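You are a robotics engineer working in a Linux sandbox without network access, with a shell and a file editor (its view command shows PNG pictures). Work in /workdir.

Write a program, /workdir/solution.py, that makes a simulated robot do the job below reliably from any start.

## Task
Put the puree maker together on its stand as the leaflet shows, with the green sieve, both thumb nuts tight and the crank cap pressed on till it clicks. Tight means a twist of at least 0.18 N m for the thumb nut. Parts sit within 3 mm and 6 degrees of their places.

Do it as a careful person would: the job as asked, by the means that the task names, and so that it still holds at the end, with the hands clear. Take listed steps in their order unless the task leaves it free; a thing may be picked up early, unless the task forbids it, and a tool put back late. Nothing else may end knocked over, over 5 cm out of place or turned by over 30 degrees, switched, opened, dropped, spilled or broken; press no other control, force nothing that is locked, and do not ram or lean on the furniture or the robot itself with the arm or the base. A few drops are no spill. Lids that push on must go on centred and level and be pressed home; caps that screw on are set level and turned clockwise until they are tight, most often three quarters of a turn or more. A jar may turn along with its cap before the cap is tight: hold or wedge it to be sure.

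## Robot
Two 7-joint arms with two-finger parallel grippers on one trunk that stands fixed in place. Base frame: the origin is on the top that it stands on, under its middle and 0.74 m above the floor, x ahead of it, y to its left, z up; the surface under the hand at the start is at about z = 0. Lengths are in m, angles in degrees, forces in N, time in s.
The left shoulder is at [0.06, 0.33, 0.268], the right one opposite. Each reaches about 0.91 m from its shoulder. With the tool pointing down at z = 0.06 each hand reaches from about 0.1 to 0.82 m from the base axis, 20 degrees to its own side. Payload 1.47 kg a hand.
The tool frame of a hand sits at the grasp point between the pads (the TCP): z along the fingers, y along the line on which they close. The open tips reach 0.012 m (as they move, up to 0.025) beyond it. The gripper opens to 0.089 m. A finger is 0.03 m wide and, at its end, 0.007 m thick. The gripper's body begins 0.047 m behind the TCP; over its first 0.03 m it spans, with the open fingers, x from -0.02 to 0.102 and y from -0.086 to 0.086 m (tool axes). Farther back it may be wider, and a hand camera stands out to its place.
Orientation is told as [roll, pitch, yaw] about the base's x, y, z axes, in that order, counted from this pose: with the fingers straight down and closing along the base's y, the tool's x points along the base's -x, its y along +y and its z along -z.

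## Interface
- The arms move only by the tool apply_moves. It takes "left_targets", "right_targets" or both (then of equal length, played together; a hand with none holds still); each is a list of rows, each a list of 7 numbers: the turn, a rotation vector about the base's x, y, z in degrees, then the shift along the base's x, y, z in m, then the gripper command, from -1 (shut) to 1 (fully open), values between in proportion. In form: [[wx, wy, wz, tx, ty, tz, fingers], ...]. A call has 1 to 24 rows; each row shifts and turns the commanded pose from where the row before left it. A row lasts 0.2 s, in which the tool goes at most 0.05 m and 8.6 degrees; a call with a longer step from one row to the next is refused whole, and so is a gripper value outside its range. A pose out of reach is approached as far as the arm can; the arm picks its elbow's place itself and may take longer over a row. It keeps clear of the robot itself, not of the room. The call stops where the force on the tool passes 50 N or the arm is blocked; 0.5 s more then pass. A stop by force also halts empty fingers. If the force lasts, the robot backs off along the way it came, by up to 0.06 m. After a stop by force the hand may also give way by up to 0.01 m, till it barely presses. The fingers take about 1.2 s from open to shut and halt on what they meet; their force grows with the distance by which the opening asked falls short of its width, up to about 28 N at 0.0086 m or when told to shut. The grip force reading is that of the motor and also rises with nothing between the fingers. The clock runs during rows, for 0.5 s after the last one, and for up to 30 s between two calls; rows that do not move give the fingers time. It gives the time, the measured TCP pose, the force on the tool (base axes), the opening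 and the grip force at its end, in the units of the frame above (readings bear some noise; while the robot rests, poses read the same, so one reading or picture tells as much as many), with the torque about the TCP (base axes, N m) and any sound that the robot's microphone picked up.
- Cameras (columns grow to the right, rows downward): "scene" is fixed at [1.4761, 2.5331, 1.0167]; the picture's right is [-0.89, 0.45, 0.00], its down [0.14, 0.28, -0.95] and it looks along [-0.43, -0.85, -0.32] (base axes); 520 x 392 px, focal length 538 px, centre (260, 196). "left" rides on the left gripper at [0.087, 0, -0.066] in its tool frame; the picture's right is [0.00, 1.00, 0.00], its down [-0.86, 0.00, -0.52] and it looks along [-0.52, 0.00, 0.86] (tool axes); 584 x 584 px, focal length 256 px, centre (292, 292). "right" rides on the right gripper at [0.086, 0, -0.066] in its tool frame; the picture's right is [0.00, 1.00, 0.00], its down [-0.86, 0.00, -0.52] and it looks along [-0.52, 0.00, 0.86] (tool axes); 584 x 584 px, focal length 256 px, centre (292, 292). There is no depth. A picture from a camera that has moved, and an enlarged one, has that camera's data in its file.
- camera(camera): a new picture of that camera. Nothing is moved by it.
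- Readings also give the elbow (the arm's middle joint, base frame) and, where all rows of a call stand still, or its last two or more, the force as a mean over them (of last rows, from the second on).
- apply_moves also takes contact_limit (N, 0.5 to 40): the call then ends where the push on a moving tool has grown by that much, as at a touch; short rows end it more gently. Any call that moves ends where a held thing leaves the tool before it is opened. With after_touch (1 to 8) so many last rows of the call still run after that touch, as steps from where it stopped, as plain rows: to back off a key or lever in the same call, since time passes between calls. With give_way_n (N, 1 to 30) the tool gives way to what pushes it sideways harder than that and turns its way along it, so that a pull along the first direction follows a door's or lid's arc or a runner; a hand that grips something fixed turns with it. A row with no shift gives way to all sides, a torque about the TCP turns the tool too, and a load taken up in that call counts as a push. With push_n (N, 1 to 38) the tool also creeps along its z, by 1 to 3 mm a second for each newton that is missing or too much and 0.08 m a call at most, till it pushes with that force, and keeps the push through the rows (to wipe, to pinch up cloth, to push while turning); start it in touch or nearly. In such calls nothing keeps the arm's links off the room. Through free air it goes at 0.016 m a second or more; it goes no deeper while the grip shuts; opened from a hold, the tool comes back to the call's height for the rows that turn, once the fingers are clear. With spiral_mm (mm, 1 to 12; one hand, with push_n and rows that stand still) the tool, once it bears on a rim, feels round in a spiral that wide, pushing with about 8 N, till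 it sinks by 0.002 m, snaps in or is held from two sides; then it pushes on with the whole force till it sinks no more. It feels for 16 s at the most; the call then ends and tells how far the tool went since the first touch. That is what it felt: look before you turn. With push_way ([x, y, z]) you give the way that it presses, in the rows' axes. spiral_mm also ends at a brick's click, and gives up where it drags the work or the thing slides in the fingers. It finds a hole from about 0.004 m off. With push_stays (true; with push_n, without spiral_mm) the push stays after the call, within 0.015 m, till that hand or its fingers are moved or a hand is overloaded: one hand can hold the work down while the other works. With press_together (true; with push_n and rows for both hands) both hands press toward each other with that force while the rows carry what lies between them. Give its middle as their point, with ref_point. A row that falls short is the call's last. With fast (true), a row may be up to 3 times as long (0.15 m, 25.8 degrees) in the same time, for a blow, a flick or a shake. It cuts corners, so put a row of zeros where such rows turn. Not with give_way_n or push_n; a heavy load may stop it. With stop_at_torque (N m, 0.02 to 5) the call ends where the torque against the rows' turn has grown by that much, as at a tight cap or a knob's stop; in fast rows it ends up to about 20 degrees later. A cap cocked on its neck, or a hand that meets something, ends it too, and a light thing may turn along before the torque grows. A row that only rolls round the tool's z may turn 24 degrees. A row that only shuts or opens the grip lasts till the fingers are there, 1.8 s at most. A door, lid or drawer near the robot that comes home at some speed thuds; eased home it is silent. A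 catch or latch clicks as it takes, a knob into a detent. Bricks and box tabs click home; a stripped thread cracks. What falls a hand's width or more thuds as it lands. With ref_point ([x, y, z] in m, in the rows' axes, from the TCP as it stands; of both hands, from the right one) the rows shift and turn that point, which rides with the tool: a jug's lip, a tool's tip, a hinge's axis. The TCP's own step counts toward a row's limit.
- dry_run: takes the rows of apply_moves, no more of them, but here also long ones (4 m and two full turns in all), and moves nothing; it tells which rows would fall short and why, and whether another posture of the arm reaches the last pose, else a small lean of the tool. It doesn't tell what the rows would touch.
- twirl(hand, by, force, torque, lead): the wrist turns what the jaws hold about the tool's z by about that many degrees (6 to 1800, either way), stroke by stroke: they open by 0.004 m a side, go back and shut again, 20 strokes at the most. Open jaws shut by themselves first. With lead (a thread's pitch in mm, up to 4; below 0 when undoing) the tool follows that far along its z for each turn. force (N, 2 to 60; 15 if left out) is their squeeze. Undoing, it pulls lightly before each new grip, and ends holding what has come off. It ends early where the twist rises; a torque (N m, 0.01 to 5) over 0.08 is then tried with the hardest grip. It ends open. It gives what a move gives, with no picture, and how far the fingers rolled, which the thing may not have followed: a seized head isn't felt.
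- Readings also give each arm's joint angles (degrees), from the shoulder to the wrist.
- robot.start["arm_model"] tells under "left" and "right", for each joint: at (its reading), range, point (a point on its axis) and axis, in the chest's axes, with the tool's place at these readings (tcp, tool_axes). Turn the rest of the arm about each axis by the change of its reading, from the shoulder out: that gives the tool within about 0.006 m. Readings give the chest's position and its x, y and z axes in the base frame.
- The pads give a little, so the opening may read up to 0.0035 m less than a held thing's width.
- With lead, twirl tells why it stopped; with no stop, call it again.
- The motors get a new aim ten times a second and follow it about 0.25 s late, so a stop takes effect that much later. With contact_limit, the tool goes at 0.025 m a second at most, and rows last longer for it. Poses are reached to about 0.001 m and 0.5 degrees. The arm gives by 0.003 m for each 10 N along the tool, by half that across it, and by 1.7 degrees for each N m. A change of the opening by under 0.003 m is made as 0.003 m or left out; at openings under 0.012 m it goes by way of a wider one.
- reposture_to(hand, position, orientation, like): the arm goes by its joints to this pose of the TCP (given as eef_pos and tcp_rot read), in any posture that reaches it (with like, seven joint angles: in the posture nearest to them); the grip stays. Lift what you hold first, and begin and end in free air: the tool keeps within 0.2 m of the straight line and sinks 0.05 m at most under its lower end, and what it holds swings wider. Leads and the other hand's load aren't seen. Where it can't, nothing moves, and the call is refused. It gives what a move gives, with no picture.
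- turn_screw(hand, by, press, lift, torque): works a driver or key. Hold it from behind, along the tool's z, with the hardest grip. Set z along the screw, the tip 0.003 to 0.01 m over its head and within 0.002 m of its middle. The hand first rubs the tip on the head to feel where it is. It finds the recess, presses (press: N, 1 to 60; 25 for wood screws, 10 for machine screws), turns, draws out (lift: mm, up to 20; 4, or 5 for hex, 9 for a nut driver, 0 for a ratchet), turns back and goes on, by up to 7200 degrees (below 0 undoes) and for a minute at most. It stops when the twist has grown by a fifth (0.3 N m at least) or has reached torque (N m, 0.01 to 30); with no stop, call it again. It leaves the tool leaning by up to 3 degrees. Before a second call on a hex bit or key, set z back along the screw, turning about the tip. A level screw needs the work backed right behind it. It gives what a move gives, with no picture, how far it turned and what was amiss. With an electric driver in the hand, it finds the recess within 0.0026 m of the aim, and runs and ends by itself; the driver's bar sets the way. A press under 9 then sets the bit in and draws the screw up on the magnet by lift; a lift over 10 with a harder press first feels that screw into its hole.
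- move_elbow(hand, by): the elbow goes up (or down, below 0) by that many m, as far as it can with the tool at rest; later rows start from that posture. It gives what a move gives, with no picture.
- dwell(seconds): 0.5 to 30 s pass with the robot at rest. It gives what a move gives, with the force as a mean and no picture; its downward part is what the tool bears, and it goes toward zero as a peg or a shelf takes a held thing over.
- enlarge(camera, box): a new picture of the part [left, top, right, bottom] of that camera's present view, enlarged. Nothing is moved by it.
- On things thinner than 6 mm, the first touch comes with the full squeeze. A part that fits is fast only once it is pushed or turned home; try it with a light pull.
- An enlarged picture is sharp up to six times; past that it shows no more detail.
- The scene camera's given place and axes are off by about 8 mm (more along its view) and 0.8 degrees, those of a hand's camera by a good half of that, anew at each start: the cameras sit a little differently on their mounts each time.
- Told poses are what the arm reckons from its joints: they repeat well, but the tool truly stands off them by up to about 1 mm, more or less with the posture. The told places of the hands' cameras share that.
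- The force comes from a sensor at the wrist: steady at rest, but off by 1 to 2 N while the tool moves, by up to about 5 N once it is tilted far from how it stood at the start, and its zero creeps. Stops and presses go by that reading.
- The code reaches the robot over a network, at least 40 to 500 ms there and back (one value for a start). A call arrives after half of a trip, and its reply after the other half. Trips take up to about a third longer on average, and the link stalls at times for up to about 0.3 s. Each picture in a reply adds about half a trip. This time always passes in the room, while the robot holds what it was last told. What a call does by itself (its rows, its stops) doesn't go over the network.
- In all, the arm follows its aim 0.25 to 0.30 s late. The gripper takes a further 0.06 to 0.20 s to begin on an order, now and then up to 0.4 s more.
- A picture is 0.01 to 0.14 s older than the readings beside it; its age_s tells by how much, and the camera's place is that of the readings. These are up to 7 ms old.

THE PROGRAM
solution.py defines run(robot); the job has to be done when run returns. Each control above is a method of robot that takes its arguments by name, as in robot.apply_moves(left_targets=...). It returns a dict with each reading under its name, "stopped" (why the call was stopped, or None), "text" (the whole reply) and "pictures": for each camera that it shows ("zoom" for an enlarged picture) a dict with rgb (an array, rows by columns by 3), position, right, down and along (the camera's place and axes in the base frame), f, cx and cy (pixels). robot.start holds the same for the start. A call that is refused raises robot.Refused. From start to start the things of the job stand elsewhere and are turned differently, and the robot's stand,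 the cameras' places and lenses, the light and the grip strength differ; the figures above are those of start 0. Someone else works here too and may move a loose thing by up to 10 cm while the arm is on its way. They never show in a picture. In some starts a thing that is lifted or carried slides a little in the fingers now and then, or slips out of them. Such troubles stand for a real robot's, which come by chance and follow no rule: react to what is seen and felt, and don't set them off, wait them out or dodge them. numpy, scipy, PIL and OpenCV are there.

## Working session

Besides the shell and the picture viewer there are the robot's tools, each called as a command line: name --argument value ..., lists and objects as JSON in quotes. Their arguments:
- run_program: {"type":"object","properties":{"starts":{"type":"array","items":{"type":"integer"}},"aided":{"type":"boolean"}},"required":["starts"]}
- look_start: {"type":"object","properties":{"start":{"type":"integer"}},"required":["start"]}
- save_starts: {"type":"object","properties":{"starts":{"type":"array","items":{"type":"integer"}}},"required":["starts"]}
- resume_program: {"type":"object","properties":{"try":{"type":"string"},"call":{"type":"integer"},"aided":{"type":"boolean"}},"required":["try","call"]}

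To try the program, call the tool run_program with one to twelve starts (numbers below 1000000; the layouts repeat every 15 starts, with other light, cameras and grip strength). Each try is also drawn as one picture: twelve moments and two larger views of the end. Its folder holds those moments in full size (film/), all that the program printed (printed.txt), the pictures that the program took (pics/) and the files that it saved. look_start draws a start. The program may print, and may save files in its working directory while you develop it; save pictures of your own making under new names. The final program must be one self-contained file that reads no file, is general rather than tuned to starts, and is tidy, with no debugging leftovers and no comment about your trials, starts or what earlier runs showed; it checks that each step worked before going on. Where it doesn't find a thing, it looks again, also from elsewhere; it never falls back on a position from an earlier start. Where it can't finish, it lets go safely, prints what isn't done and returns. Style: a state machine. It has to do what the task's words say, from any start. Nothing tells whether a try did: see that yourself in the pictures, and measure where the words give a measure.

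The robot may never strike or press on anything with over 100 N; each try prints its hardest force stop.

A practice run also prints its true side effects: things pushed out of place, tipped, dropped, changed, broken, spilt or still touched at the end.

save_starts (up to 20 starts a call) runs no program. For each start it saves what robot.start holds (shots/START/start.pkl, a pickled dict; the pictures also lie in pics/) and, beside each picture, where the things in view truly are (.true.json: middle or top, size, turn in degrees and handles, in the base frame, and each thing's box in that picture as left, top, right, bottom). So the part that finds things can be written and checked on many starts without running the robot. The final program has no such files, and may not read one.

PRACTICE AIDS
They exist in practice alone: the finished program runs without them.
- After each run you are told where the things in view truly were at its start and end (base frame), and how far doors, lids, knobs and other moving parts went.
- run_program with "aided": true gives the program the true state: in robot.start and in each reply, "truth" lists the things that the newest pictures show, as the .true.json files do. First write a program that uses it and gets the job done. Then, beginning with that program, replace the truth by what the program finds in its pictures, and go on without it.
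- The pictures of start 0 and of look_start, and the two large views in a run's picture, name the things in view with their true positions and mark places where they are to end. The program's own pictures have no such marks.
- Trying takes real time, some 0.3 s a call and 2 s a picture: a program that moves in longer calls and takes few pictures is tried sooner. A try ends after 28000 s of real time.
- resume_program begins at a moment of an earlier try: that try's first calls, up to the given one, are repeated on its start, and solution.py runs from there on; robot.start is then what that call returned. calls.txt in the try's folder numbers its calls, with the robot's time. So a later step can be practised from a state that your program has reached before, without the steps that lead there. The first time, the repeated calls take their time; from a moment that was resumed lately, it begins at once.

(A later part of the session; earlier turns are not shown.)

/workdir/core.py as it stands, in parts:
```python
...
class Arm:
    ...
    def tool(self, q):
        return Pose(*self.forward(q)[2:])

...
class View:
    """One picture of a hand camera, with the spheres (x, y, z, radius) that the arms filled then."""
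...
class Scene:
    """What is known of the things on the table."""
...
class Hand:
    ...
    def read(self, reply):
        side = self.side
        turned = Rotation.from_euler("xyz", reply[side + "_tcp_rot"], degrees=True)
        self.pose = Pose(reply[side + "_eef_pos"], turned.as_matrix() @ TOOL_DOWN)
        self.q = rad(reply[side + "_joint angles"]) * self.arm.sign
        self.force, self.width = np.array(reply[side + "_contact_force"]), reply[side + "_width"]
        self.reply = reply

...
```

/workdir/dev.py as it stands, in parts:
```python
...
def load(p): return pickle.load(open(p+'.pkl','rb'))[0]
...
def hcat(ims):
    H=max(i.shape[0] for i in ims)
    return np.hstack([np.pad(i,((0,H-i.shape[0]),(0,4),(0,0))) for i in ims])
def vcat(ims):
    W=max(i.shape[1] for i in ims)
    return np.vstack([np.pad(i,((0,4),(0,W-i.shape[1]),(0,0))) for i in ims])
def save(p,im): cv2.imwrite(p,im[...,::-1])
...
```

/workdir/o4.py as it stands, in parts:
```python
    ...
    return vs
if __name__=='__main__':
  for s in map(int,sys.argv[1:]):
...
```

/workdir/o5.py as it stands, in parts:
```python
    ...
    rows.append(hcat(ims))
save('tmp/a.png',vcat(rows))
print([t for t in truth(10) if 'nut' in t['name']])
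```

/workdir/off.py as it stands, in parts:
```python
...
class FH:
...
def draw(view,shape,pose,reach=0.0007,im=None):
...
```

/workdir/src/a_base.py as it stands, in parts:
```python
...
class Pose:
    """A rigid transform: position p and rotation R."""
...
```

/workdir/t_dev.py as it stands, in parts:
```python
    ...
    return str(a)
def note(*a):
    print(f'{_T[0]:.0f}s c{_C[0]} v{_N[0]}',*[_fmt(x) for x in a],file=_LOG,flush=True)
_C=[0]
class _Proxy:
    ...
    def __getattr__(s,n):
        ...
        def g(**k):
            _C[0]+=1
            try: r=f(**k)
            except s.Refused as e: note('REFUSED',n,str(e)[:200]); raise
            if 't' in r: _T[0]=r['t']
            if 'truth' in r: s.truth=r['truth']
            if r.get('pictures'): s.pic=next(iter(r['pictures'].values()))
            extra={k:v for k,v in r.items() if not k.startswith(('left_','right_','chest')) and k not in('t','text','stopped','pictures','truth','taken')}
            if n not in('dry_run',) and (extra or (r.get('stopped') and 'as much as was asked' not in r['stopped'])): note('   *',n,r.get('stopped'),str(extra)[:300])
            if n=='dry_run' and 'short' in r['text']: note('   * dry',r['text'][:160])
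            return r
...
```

```bash
cd /workdir && cut -c1-330 runs/007_start11/log.txt
```

```text
1s c1 v0    * apply_moves None {"left joints allow a turn about the tool's z of": [360.0, -70.0]}
2s c2 v0    * apply_moves None {"right joints allow a turn about the tool's z of": [310.0, -40.0]}
28s c18 v6    * apply_moves None {"right joints allow a turn about the tool's z of": [60.0, -310.0]}
28s c19 v6    * enlarge None {'2.50 times; it has an f, cx and cy of its own': ''}
30s c20 v7    * apply_moves None {"right joints allow a turn about the tool's z of": [140.0, -240.0]}
30s c21 v7    * enlarge None {'1.65 times; it has an f, cx and cy of its own': ''}
33s c22 v8    * apply_moves None {"right joints allow a turn about the tool's z of": [220.0, -150.0]}
33s c23 v8    * enlarge None {'2.65 times; it has an f, cx and cy of its own': ''}
36s c24 v9    * apply_moves None {"right joints allow a turn about the tool's z of": [300.0, -80.0]}
36s c25 v9    * enlarge None {'1.74 times; it has an f, cx and cy of its own': ''}
36s c25 v10 cal right [6.2 -3.7 -0.32 -5.9 5.1 1.0] [306.7 194.1 0.00] -135.2 0.91
39s c26 v10    * apply_moves None {"right joints allow a turn about the tool's z of": [300.0, -70.0]}
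47s c29 v10    * apply_moves None {"left joints allow a turn about the tool's z of": [150.0, -310.0]}
47s c30 v10    * enlarge None {'2.28 times; it has an f, cx and cy of its own': ''}
50s c31 v11    * apply_moves None {"left joints allow a turn about the tool's z of": [210.0, -260.0]}
50s c32 v11    * enlarge None {'1.74 times; it has an f, cx and cy of its own': ''}
52s c33 v12    * apply_moves None {"left joints allow a turn about the tool's z of": [310.0, -150.0]}
52s c34 v12    * enlarge None {'2.35 times; it has an f, cx and cy of its own': ''}
55s c35 v13    * apply_moves None {"left joints allow a turn about the tool's z of": [360.0, -100.0]}
55s c36 v13    * enlarge None {'1.80 times; it has an f, cx and cy of its own': ''}
55s c36 v14 cal left [1.7 -0.09 -3.1 -3.6 -0.96 -2.1] [307.8 194.5 0.00] -135.1 0.92
66s c37 v14    * apply_moves None {"left joints allow a turn about the tool's z of": [360.0, -140.0]}
74s c40 v14    * apply_moves None {"right joints allow a turn about the tool's z of": [160.0, -210.0]}
74s c41 v15 bowl right cost 0.09 aside False [62.1 39.9 -6.3 88.6 -4.8 55.9 30.0] [76.7 37.8 -6.1 89.9 -5.1 56.6 30.0] ()
77s c42 v15    * apply_moves None {"right joints allow a turn about the tool's z of": [170.0, -220.0]}
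77s c43 v15    * enlarge None {'3.82 times; it has an f, cx and cy of its own': ''}
77s c43 v16  hover [-1.2 0.19 -0.00] -0.0000 0.78 [433.5 118.2 -0.00]
78s c44 v16    * apply_moves None {"right joints allow a turn about the tool's z of": [170.0, -220.0]}
80s c45 v16    * apply_moves None {"right joints allow a turn about the tool's z of": [170.0, -230.0]}
81s c46 v16    * apply_moves None {"right joints allow a turn about the tool's z of": [170.0, -230.0]}
81s c46 v16  down [-0.34 -0.19 -0.17] [0.16 -0.48 -0.00] None
82s c47 v16    * apply_moves None {"right joints allow a turn about the tool's z of": [170.0, -230.0]}
82s c48 v16    * enlarge None {'2.26 times; it has an f, cx and cy of its own': ''}
82s c48 v17  shut 0.0056 [0.10 0.20 0.20] [-2.6 0.07 0.00] -0.0000 0.93
83s c49 v17    * apply_moves None {"right joints allow a turn about the tool's z of": [170.0, -220.0]}
83s c50 v17    * enlarge None {'2.29 times; it has an f, cx and cy of its own': ''}
83s c50 v18  lifted 0.0056 [0.35 -0.57 -0.84] [-0.85 0.16 -0.0000] 1.00
88s c52 v18    * apply_moves None {"right joints allow a turn about the tool's z of": [160.0, -230.0]}
88s c52 v18  carried 0.16 None [0.45 0.49 0.50] [-1.7 -1.7 2.0 -1.00 -1.6 2.3 0.90]
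88s c53 v18    * enlarge None {'2.29 times; it has an f, cx and cy of its own': ''}
88s c53 v19  arrived 0.0056 [0.10 -0.54 -0.75] [-0.86 0.19 -0.0000] 0.97
89s c54 v19    * apply_moves None {"right joints allow a turn about the tool's z of": [160.0, -230.0]}
89s c55 v19    * enlarge None {'1.87 times; it has an f, cx and cy of its own': ''}
90s c56 v20    * apply_moves stopped in row 1 (right hand): the force on the tool changed by as much as was asked; the commanded pose now lies on the row's line, as far along as the tool got {"right joints allow a turn about the tool's z of": [160.0, -230.0], 'stopped in row 1 (right hand)': "the force on the tool changed by as 
90s c56 v20  touch [0.35 -0.01 -0.00] [0.00 -0.40 0.70] stopped in row 1 (right hand): the force on the tool changed by as much as was asked; the commanded pose now lies on the row's line, as far along as the tool got
91s c57 v20    * apply_moves None {"right joints allow a turn about the tool's z of": [160.0, -230.0]}
92s c58 v20    * apply_moves None {"right joints allow a turn about the tool's z of": [160.0, -230.0]}
94s c59 v20    * apply_moves None {"right joints allow a turn about the tool's z of": [150.0, -220.0]}
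94s c60 v20    * enlarge None {'2.74 times; it has an f, cx and cy of its own': ''}
96s c61 v21    * apply_moves None {"right joints allow a turn about the tool's z of": [160.0, -210.0]}
104s c64 v21    * apply_moves None {"left joints allow a turn about the tool's z of": [180.0, -190.0]}
104s c65 v22 hopper left cost 2.5 aside False [78.5 30.0 -68.6 145.2 1.5 12.8 -20.0] [-45.9 5.9 5.3 127.5 9.2 74.3 105.0] ()
107s c66 v22    * apply_moves None {"left joints allow a turn about the tool's z of": [160.0, -190.0]}
107s c67 v22    * enlarge None {'2.44 times; it has an f, cx and cy of its own': ''}
107s c67 v23  hover [0.00 0.70 -0.00] -0.18 0.94 [545.5 265.0 -0.00]
108s c68 v23    * apply_moves None {"left joints allow a turn about the tool's z of": [240.0, -190.0]}
110s c69 v23    * apply_moves None {"left joints allow a turn about the tool's z of": [240.0, -190.0]}
111s c70 v23    * apply_moves None {"left joints allow a turn about the tool's z of": [240.0, -200.0]}
111s c70 v23  down [0.04 0.48 -0.49] [0.11 -0.17 0.15] None
112s c71 v23    * apply_moves None {"left joints allow a turn about the tool's z of": [240.0, -200.0]}
112s c72 v23    * enlarge None {'1.67 times; it has an f, cx and cy of its own': ''}
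112s c72 v24  shut 0.0044 [-0.10 0.00 0.00] [-2.4 -2.4 0.00] 0.82 0.45
113s c73 v24    * apply_moves None {"left joints allow a turn about the tool's z of": [240.0, -190.0]}
113s c74 v24    * enlarge None {'1.67 times; it has an f, cx and cy of its own': ''}
113s c74 v25  lifted 0.0044 [-0.74 -2.2 -0.99] [-1.3 1.5 0.97] 0.78
119s c76 v25    * apply_moves None {"left joints allow a turn about the tool's z of": [160.0, -260.0]}
121s c77 v25    * apply_moves None {"left joints allow a turn about the tool's z of": [130.0, -280.0]}
121s c77 v25  carried 0.20 None [0.49 -0.13 -0.40] [66.0 -1.4 -67.1 -3.6 2.9 8.1 -2.4]
121s c78 v25    * enlarge None {'1.67 times; it has an f, cx and cy of its own': ''}
121s c78 v26  arrived 0.0044 [1.1 0.13 0.92] [-0.67 0.61 1.9] 0.82
122s c79 v26    * apply_moves None {"left joints allow a turn about the tool's z of": [130.0, -280.0]}
122s c80 v26    * enlarge None {'1.43 times; it has an f, cx and cy of its own': ''}
123s c81 v27    * apply_moves stopped in row 1 (left hand): the force on the tool changed by as much as was asked; the commanded pose now lies on the row's line, as far along as the tool got {"left joints allow a turn about the tool's z of": [130.0, -280.0], 'stopped in row 1 (left hand)': "the force on the tool changed by as mu
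123s c81 v27  touch [0.29 0.57 29.2] [-0.50 0.80 0.50] stopped in row 1 (left hand): the force on the tool changed by as much as was asked; the commanded pose now lies on the row's line, as far along as the tool got
130s c82 v27    * apply_moves stopped in row 4 (left hand): it sank and bears again, or is held from two sides; the commanded pose is now the measured one {"left joints allow a turn about the tool's z of": [120.0, -280.0], 'the left tool went since the first touch': [-0.0002, 0.0006, -0.0328], 'stopped in row 4 (left hand)': 'it
130s c82 v27  spiral [-0.41 0.87 -4.2] [-0.60 0.20 2.0] t: 129.8
left_eef_pos: [0.3398, 0.1379, 0.1202]
left_tcp_rot: [31.5, 1.6, 28.0]
left_contact_force: [-0.6, 0.2, 2.0]
left_mean force: [0.06, 0.22, 3.94]
left_ft_torque: [0.11, -0.07, -0.05]
left_width: 0.0044
left_finger_force: 26.1
left_joint angles
131s c83 v27    * apply_moves stopped in row 1 (left hand): the force on the tool changed by as much as was asked; the commanded pose now lies on the row's line, as far along as the tool got {"left joints allow a turn about the tool's z of": [120.0, -270.0], 'stopped in row 1 (left hand)': "the force on the tool changed by as mu
131s c83 v27  touch [0.1000 0.00 -1.8] [0.30 0.30 1.4] stopped in row 1 (left hand): the force on the tool changed by as much as was asked; the commanded pose now lies on the row's line, as far along as the tool got
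132s c84 v27    * apply_moves None {"left joints allow a turn about the tool's z of": [120.0, -270.0]}
133s c85 v27    * apply_moves None {"left joints allow a turn about the tool's z of": [120.0, -270.0]}
134s c86 v27    * apply_moves None {"left joints allow a turn about the tool's z of": [130.0, -270.0]}
134s c87 v27    * enlarge None {'1.93 times; it has an f, cx and cy of its own': ''}
136s c88 v28    * apply_moves None {"left joints allow a turn about the tool's z of": [130.0, -280.0]}
142s c90 v28    * apply_moves None {"left joints allow a turn about the tool's z of": [360.0, -170.0]}
142s c91 v29 green sieve left cost 1.5 aside False [20.2 -6.8 -7.4 164.7 -2.3 22.1 -90.0] [-31.4 -25.0 3.0 164.1 1.9 40.9 -90.0] ()
144s c92 v29    * apply_moves None {"left joints allow a turn about the tool's z of": [310.0, -130.0]}
144s c93 v29    * enlarge None {'4.79 times; it has an f, cx and cy of its own': ''}
144s c93 v30  hover [-0.35 0.03 -0.00] -0.0000 0.90 [345.2 397.7 -0.00]
145s c94 v30    * apply_moves None {"left joints allow a turn about the tool's z of": [310.0, -130.0]}
147s c95 v30    * apply_moves None {"left joints allow a turn about the tool's z of": [310.0, -90.0]}
148s c96 v30    * apply_moves None {"left joints allow a turn about the tool's z of": [270.0, -90.0]}
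148s c96 v30  down [0.06 0.65 0.49] [0.05 0.22 -0.10] None
150s c97 v30    * apply_moves None {"left joints allow a turn about the tool's z of": [270.0, -90.0]}
150s c98 v30    * enlarge None {'2.93 times; it has an f, cx and cy of its own': ''}
150s c98 v31  shut 0.0127 [-0.20 0.10 0.00] [1.2 -0.29 -0.00] -0.0000 0.88
151s c99 v31    * apply_moves None {"left joints allow a turn about the tool's z of": [310.0, -130.0]}
151s c100 v31    * enlarge None {'2.93 times; it has an f, cx and cy of its own': ''}
151s c100 v32  lifted 0.0127 [0.06 -0.68 -0.35] [-0.14 -0.21 0.0000] 1.00
156s c102 v32    * apply_moves None {"left joints allow a turn about the tool's z of": [310.0, -140.0]}
156s c102 v32  carried 0.22 None [0.86 -0.44 -0.00] [23.3 -5.7 -24.8 -2.7 -16.4 7.7 12.6]
156s c103 v32    * enlarge None {'2.93 times; it has an f, cx and cy of its own': ''}
156s c103 v33  arrived 0.0127 [-0.74 -0.25 -0.49] [0.12 -0.14 0.0000] 1.00
157s c104 v33    * apply_moves None {"left joints allow a turn about the tool's z of": [310.0, -130.0]}
157s c105 v33    * enlarge None {'2.35 times; it has an f, cx and cy of its own': ''}
159s c106 v34    * apply_moves stopped in row 1 (left hand): the force on the tool changed by as much as was asked; the commanded pose now lies on the row's line, as far along as the tool got {"left joints allow a turn about the tool's z of": [310.0, -130.0], 'stopped in row 1 (left hand)': "the force on the tool changed by as m
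159s c106 v34  touch [0.26 -0.44 0.40] [-0.20 0.20 0.60] stopped in row 1 (left hand): the force on the tool changed by as much as was asked; the commanded pose now lies on the row's line, as far along as the tool got
160s c107 v34    * apply_moves None {"left joints allow a turn about the tool's z of": [310.0, -130.0]}
161s c108 v34    * apply_moves None {"left joints allow a turn about the tool's z of": [310.0, -130.0]}
162s c109 v34    * apply_moves None {"left joints allow a turn about the tool's z of": [320.0, -140.0]}
162s c110 v34    * enlarge None {'3.34 times; it has an f, cx and cy of its own': ''}
164s c111 v35    * apply_moves None {"left joints allow a turn about the tool's z of": [360.0, -180.0]}
172s c114 v35    * apply_moves None {"right joints allow a turn about the tool's z of": [80.0, -270.0]}
172s c115 v36 paddle right cost 0.38 aside False [53.6 11.5 -0.97 133.6 0.34 34.9 95.0] [64.9 26.0 -0.10 97.9 0.05 56.1 35.0] ()
174s c116 v36    * apply_moves None {"right joints allow a turn about the tool's z of": [80.0, -270.0]}
174s c117 v36    * enlarge None {'4.87 times; it has an f, cx and cy of its own': ''}
174s c117 v37  hover [0.05 0.04 0.00] 0.85 0.61 [328.7 20.9 0.00]
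175s c118 v37    * apply_moves None {"right joints allow a turn about the tool's z of": [80.0, -270.0]}
177s c119 v37    * apply_moves None {"right joints allow a turn about the tool's z of": [80.0, -310.0]}
178s c120 v37    * apply_moves None {"right joints allow a turn about the tool's z of": [80.0, -310.0]}
178s c120 v37  down [-0.44 -0.04 0.30] [0.10 -0.35 0.00] None
180s c121 v37    * apply_moves None {"right joints allow a turn about the tool's z of": [80.0, -310.0]}
180s c122 v37    * enlarge None {'2.25 times; it has an f, cx and cy of its own': ''}
180s c122 v38  shut 0.0116 [-0.20 0.10 0.00] [-0.53 -0.47 0.00] 1.3 0.68
181s c123 v38    * apply_moves None {"right joints allow a turn about the tool's z of": [80.0, -270.0]}
181s c124 v38    * enlarge None {'2.25 times; it has an f, cx and cy of its own': ''}
181s c124 v39  lifted 0.0116 [0.24 -0.02 0.73] [0.51 -0.14 -0.27] 0.78
186s c126 v39    * apply_moves None {"right joints allow a turn about the tool's z of": [140.0, -240.0]}
186s c126 v39  carried 0.16 None [0.43 0.53 0.20] [-14.6 -0.92 17.3 -2.1 -8.1 3.9 6.6]
186s c127 v39    * enlarge None {'2.25 times; it has an f, cx and cy of its own': ''}
186s c127 v40  arrived 0.0116 [0.14 2.1 -3.6] [-5.0 -2.0 -0.97] 0.00
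187s c128 v40    * apply_moves None {"right joints allow a turn about the tool's z of": [140.0, -240.0]}
187s c129 v40    * enlarge None {'1.81 times; it has an f, cx and cy of its own': ''}
189s c130 v41    * apply_moves None {"right joints allow a turn about the tool's z of": [150.0, -240.0]}
189s c130 v41  touch [-0.47 -0.57 -3.0] [0.10 0.10 -0.20] None
190s c131 v41    * apply_moves None {"right joints allow a turn about the tool's z of": [150.0, -240.0]}
191s c132 v41    * apply_moves None {"right joints allow a turn about the tool's z of": [150.0, -240.0]}
192s c133 v41    * apply_moves None {"right joints allow a turn about the tool's z of": [140.0, -240.0]}
192s c134 v41    * enlarge None {'3.01 times; it has an f, cx and cy of its own': ''}
194s c135 v42    * apply_moves None {"right joints allow a turn about the tool's z of": [140.0, -230.0]}
194s c136 v42 REFUSED reposture_to it found no way there; nothing moved
195s c137 v42    * apply_moves None {"right joints allow a turn about the tool's z of": [140.0, -230.0]}
195s c138 v43 bridge bar right cost 3.1 aside False [22.8 49.8 71.0 126.2 -62.7 54.4 -25.0] [69.5 20.1 -4.0 105.2 1.7 54.8 20.0] ()
197s c139 v43    * apply_moves None {'right hand out of reach, approached as far as the arm can': 'row 8 (row 8: the arm would meet the other arm; short by 0.009 m and 3.0 degrees)', "right joints allow a turn about the tool's z of": [180.0, 0.0]}
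197s c140 v43    * enlarge None {'3.48 times; it has an f, cx and cy of its own': ''}
197s c140 v44  hover [0.65 0.24 0.00] -0.29 0.94 [23.4 139.8 0.00]
198s c141 v44    * apply_moves None {'right hand out of reach, approached as far as the arm can': 'row 1 (row 1: the arm would meet the other arm; short by 0.026 m and 8.0 degrees)', "right joints allow a turn about the tool's z of": [180.0, 0.0]}
199s c142 v44    * apply_moves None {'right hand out of reach, approached as far as the arm can': 'row 1 (row 1: the arm would meet the other arm; short by 0.029 m and 8.0 degrees)', "right joints allow a turn about the tool's z of": [180.0, 0.0]}
200s c143 v44    * apply_moves None {'right hand out of reach, approached as far as the arm can': 'row 1 (row 1: the arm would meet the other arm; short by 0.03 m and 8.0 degrees)', "right joints allow a turn about the tool's z of": [180.0, 0.0]}
200s c143 v44  down [-117.4 87.6 -225.6] [-0.59 0.14 -71.9] None
201s c144 v44    * apply_moves None {"right joints allow a turn about the tool's z of": [180.0, -20.0]}
202s c145 v44    * apply_moves None {"right joints allow a turn about the tool's z of": [180.0, -170.0]}
202s c146 v44 REFUSED reposture_to it found no way there; nothing moved
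203s c147 v44    * apply_moves None {"right joints allow a turn about the tool's z of": [180.0, -170.0]}
203s c148 v45 bridge bar right cost 3.1 aside False [23.0 49.3 70.6 126.2 -62.2 54.0 -25.0] [69.5 20.1 -4.0 105.2 1.7 54.8 20.0] ()
204s c149 v45    * apply_moves None {'right hand out of reach, approached as far as the arm can': 'row 2 (row 2: the arm would meet the other arm; short by 0.026 m and 7.0 degrees)', "right joints allow a turn about the tool's z of": [30.0, 0.0]}
204s c150 v45    * enlarge None {'4.20 times; it has an f, cx and cy of its own': ''}
204s c150 v46  hover [0.71 0.39 -0.00] -0.49 0.64 [23.7 139.9 -0.00]
205s c151 v46    * apply_moves None {'right hand out of reach, approached as far as the arm can': 'row 1 (row 1: the arm would meet the other arm; short by 0.037 m and 8.0 degrees)', "right joints allow a turn about the tool's z of": [30.0, 0.0]}
206s c152 v46    * apply_moves None {'right hand out of reach, approached as far as the arm can': 'row 1 (row 1: the arm would meet the other arm; short by 0.036 m and 7.0 degrees)', "right joints allow a turn about the tool's z of": [30.0, 0.0]}
207s c153 v46    * apply_moves None {'right hand out of reach, approached as far as the arm can': 'row 1 (row 1: the arm would meet the other arm; short by 0.037 m and 7.0 degrees)', "right joints allow a turn about the tool's z of": [30.0, 0.0]}
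207s c153 v46  down [-104.8 78.7 -307.3] [-0.27 0.19 -63.7] None
208s c154 v46    * apply_moves None {"right joints allow a turn about the tool's z of": [190.0, -20.0]}
208s c155 v46 REFUSED reposture_to it found no way there; nothing moved
209s c156 v46    * apply_moves None {"right joints allow a turn about the tool's z of": [190.0, -20.0]}
209s c157 v47 bridge bar right cost 3.1 aside False [23.0 49.2 70.5 126.3 -62.1 53.8 -25.0] [69.5 20.1 -4.0 105.2 1.7 54.8 20.0] ()
210s c158 v47    * apply_moves None {'right hand out of reach, approached as far as the arm can': 'row 3 (row 3: the arm would meet the other arm; short by 0.036 m and 7.0 degrees)', "right joints allow a turn about the tool's z of": [70.0, -10.0]}
210s c159 v47    * enlarge None {'4.67 times; it has an f, cx and cy of its own': ''}
210s c159 v48  hover [0.00 0.00 0.00] 0.00 0.00 [23.7 139.9 -0.00]
210s c160 v48 REFUSED reposture_to it found no way there; nothing moved
212s c161 v48    * apply_moves None {"right joints allow a turn about the tool's z of": [70.0, -10.0]}
212s c162 v49 bridge bar right cost 3.1 aside False [23.0 49.2 70.5 126.3 -62.1 53.8 -25.0] [69.5 20.1 -4.0 105.2 1.7 54.8 20.0] ()
213s c163 v49    * apply_moves None {'right hand out of reach, approached as far as the arm can': 'row 1 (row 1: the arm would meet the other arm; short by 0.037 m and 7.0 degrees)', "right joints allow a turn about the tool's z of": [70.0, -10.0]}
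213s c164 v49    * enlarge None {'4.67 times; it has an f, cx and cy of its own': ''}
213s c164 v50  hover [0.00 0.00 0.00] 0.00 0.00 [23.7 139.9 -0.00]
216s c165 v50 end
```

View /workdir/runs/007_start11/film.png

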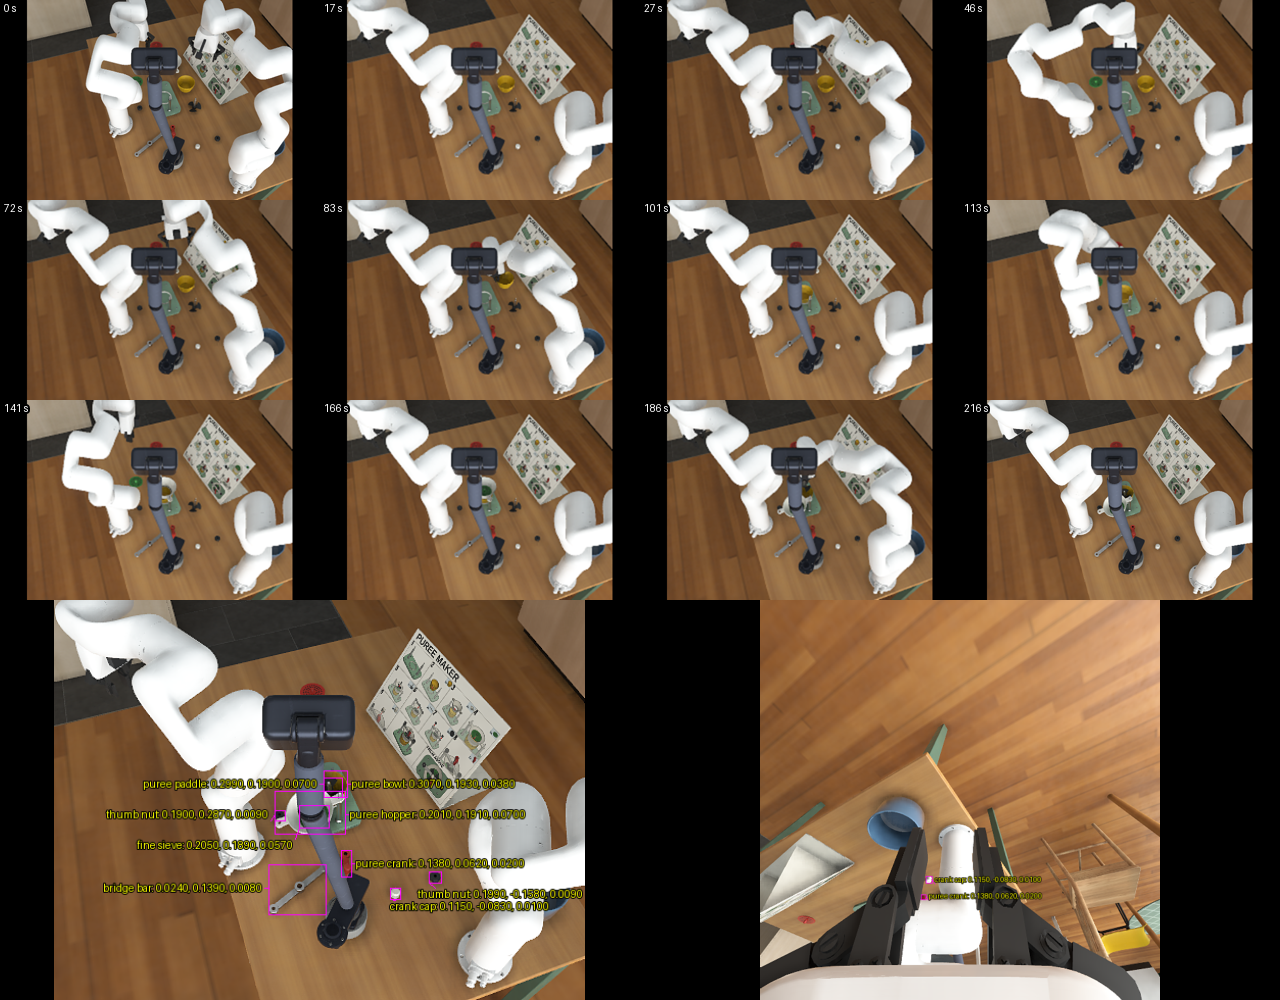

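```bash
cd /workdir && python3 - <<'E'
s=open('t_dev.py').read()
s=s.replace("if not k.startswith(('left_','right_','chest'))","if not k.startswith(('left_','right_','chest','stopped')) and 'joints allow' not in k and 'times; it' not in k")
s=s.replace("def note(*a):\n","def note(*a):\n    a=['touched' if isinstance(x,str) and 'as much as was asked' in x else x for x in a]\n")
open('t_dev.py','w').write(s)
E
cat > rv.py <<'E'
from off import *
import sys
SH={t.name:t.shape for t in Scene([(0,0)]).things}
def P(x): return None if x is None else Pose(*x)
def rundir(r): return r if '/' in str(r) else sorted(glob.glob(f'runs/{r}*'))[-1]
def getv(run,n):
    d=pickle.load(open(f'{rundir(run)}/v/{n:03d}.pkl','rb')); h=FH(d['side']); h.mount=P(d['mount']); h.gain=d['gain']; h.pose=P(d['tool']); h.width=d['width']; h.stand=P(d['stand'])
    pic=dict(d['pic']); pic['rgb']=cv2.imread(f'{rundir(run)}/v/{n:03d}.png')[...,::-1].copy(); v=View(pic,h,d['limbs']); v.rgb=pic['rgb']; v.d=d; return v
def label(im,t): im=np.ascontiguousarray(im); cv2.putText(im,t,(4,18),0,.6,(255,0,255),2); return im
def sheet_(ims,cols=4,size=470,out='tmp/a.png'):
    ims=[cv2.resize(i,(size,size),interpolation=cv2.INTER_AREA) for i in ims]; save(out,vcat([hcat(ims[i:i+cols]) for i in range(0,len(ims),cols)]))
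if __name__=='__main__':
    ims=[]
    for n in map(int,sys.argv[2:]):
        v=getv(sys.argv[1],abs(n)); im=v.rgb; d=v.d
        if n>0 and d['step']:
            pose=v.tool@P(d['held']) if d['held'] is not None and d['fn'][0] in('in_hand','seat') and v.width<.03 else P(d['things'][d['step']][0])
            if pose: im=draw(v,SH[d['step']],pose)
        ims.append(label(im,f"{abs(n)} {d['fn'][0]}"))
    sheet_(ims,min(4,len(ims)),470 if len(ims)>3 else 584)
E
python3 rv.py 007 23 24 25 26 27 -28 -34 -41
```

```text
(no output)
```

View /workdir/tmp/a.png

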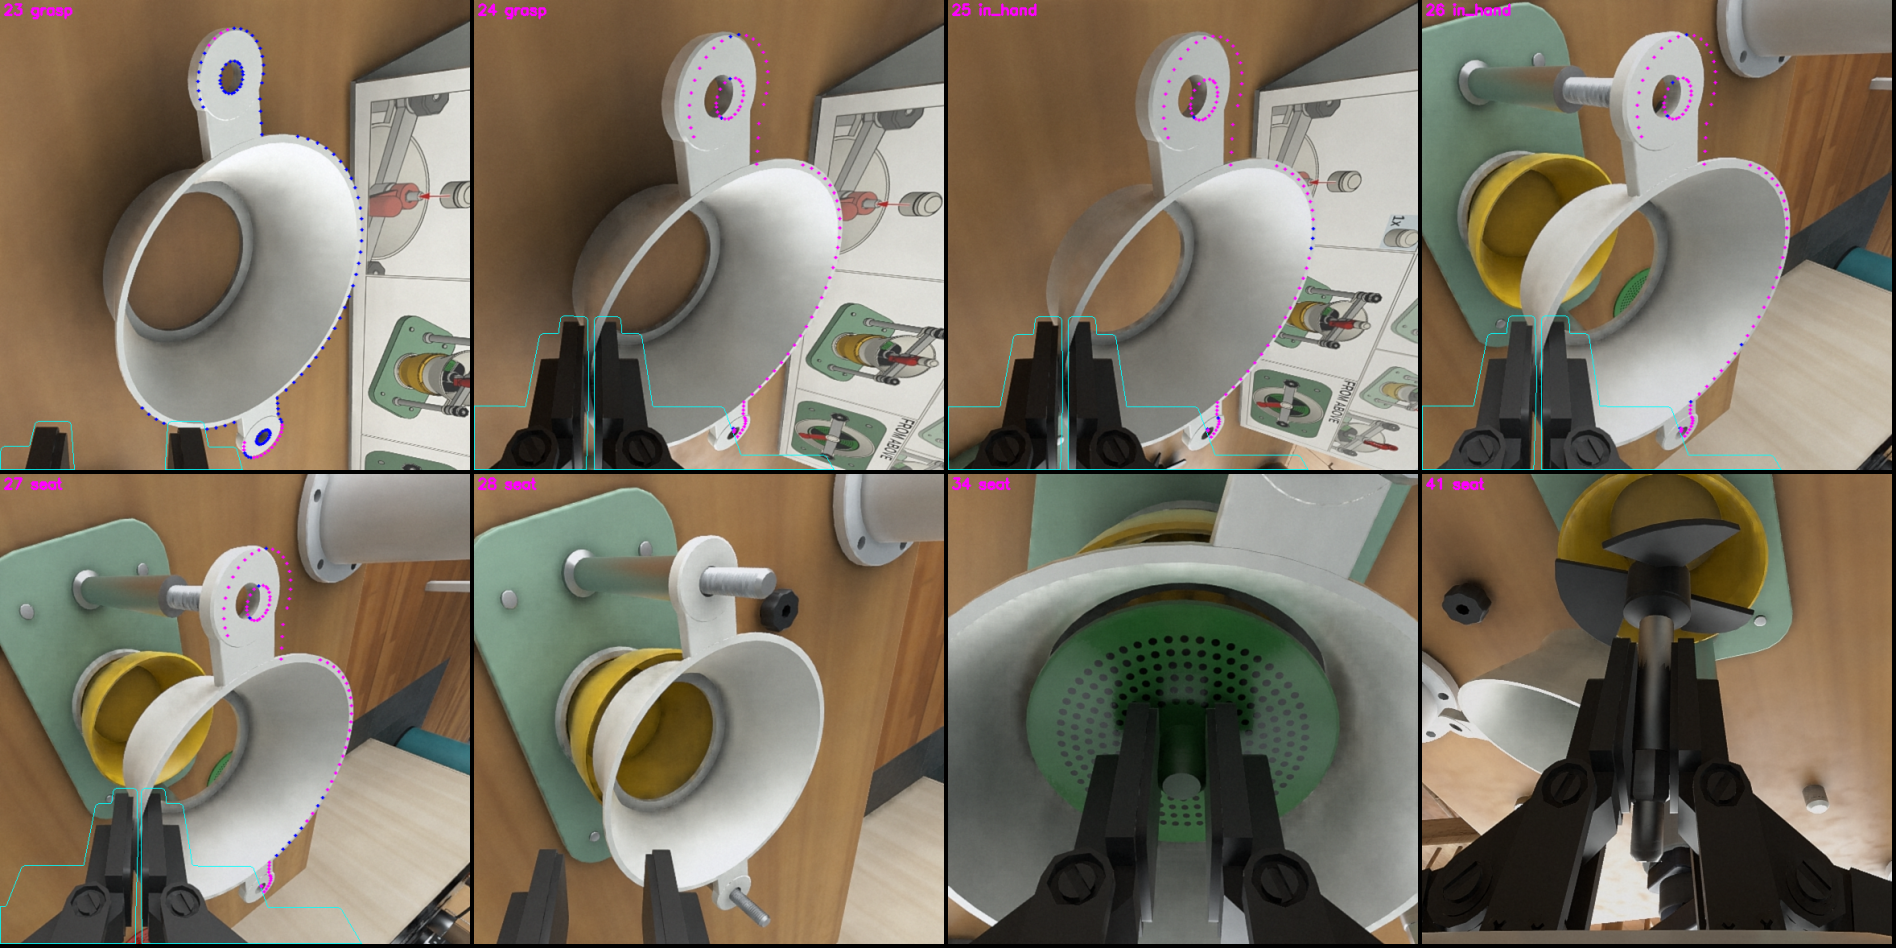

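```bash
cd /workdir; ls; wc -l src/*.py t_dev.py rv.py off.py; ls runs
```

```text
build.py
c1.py
c2.py
core.py
dev.py
dims.py
g1.py
g2.py
g3.py
g4.py
kin.py
kin2.py
lib0.py
mont.py
o1.py
o2.py
o3.py
o4.py
o5.py
o6.py
o7.py
off.py
pics
runs
rv.py
shots
show_truth.py
solution.py
src
start0
t_dev.py
t_survey.py
tmp
v1.py
v2.py
   96 src/a_base.py
   82 src/b_kin.py
  149 src/c_shape.py
  184 src/d_view.py
  114 src/e_scene.py
   97 src/f_hand.py
  177 src/g_plan.py
  228 src/h_job.py
   40 t_dev.py
   20 rv.py
   25 off.py
 1212 total
002_start13
003_start13
004_start13
005_start13
006_start0
006_start1
006_start10
006_start11
006_start2
006_start3
006_start4
006_start5
006_start6
006_start7
006_start8
006_start9
007_start11
```

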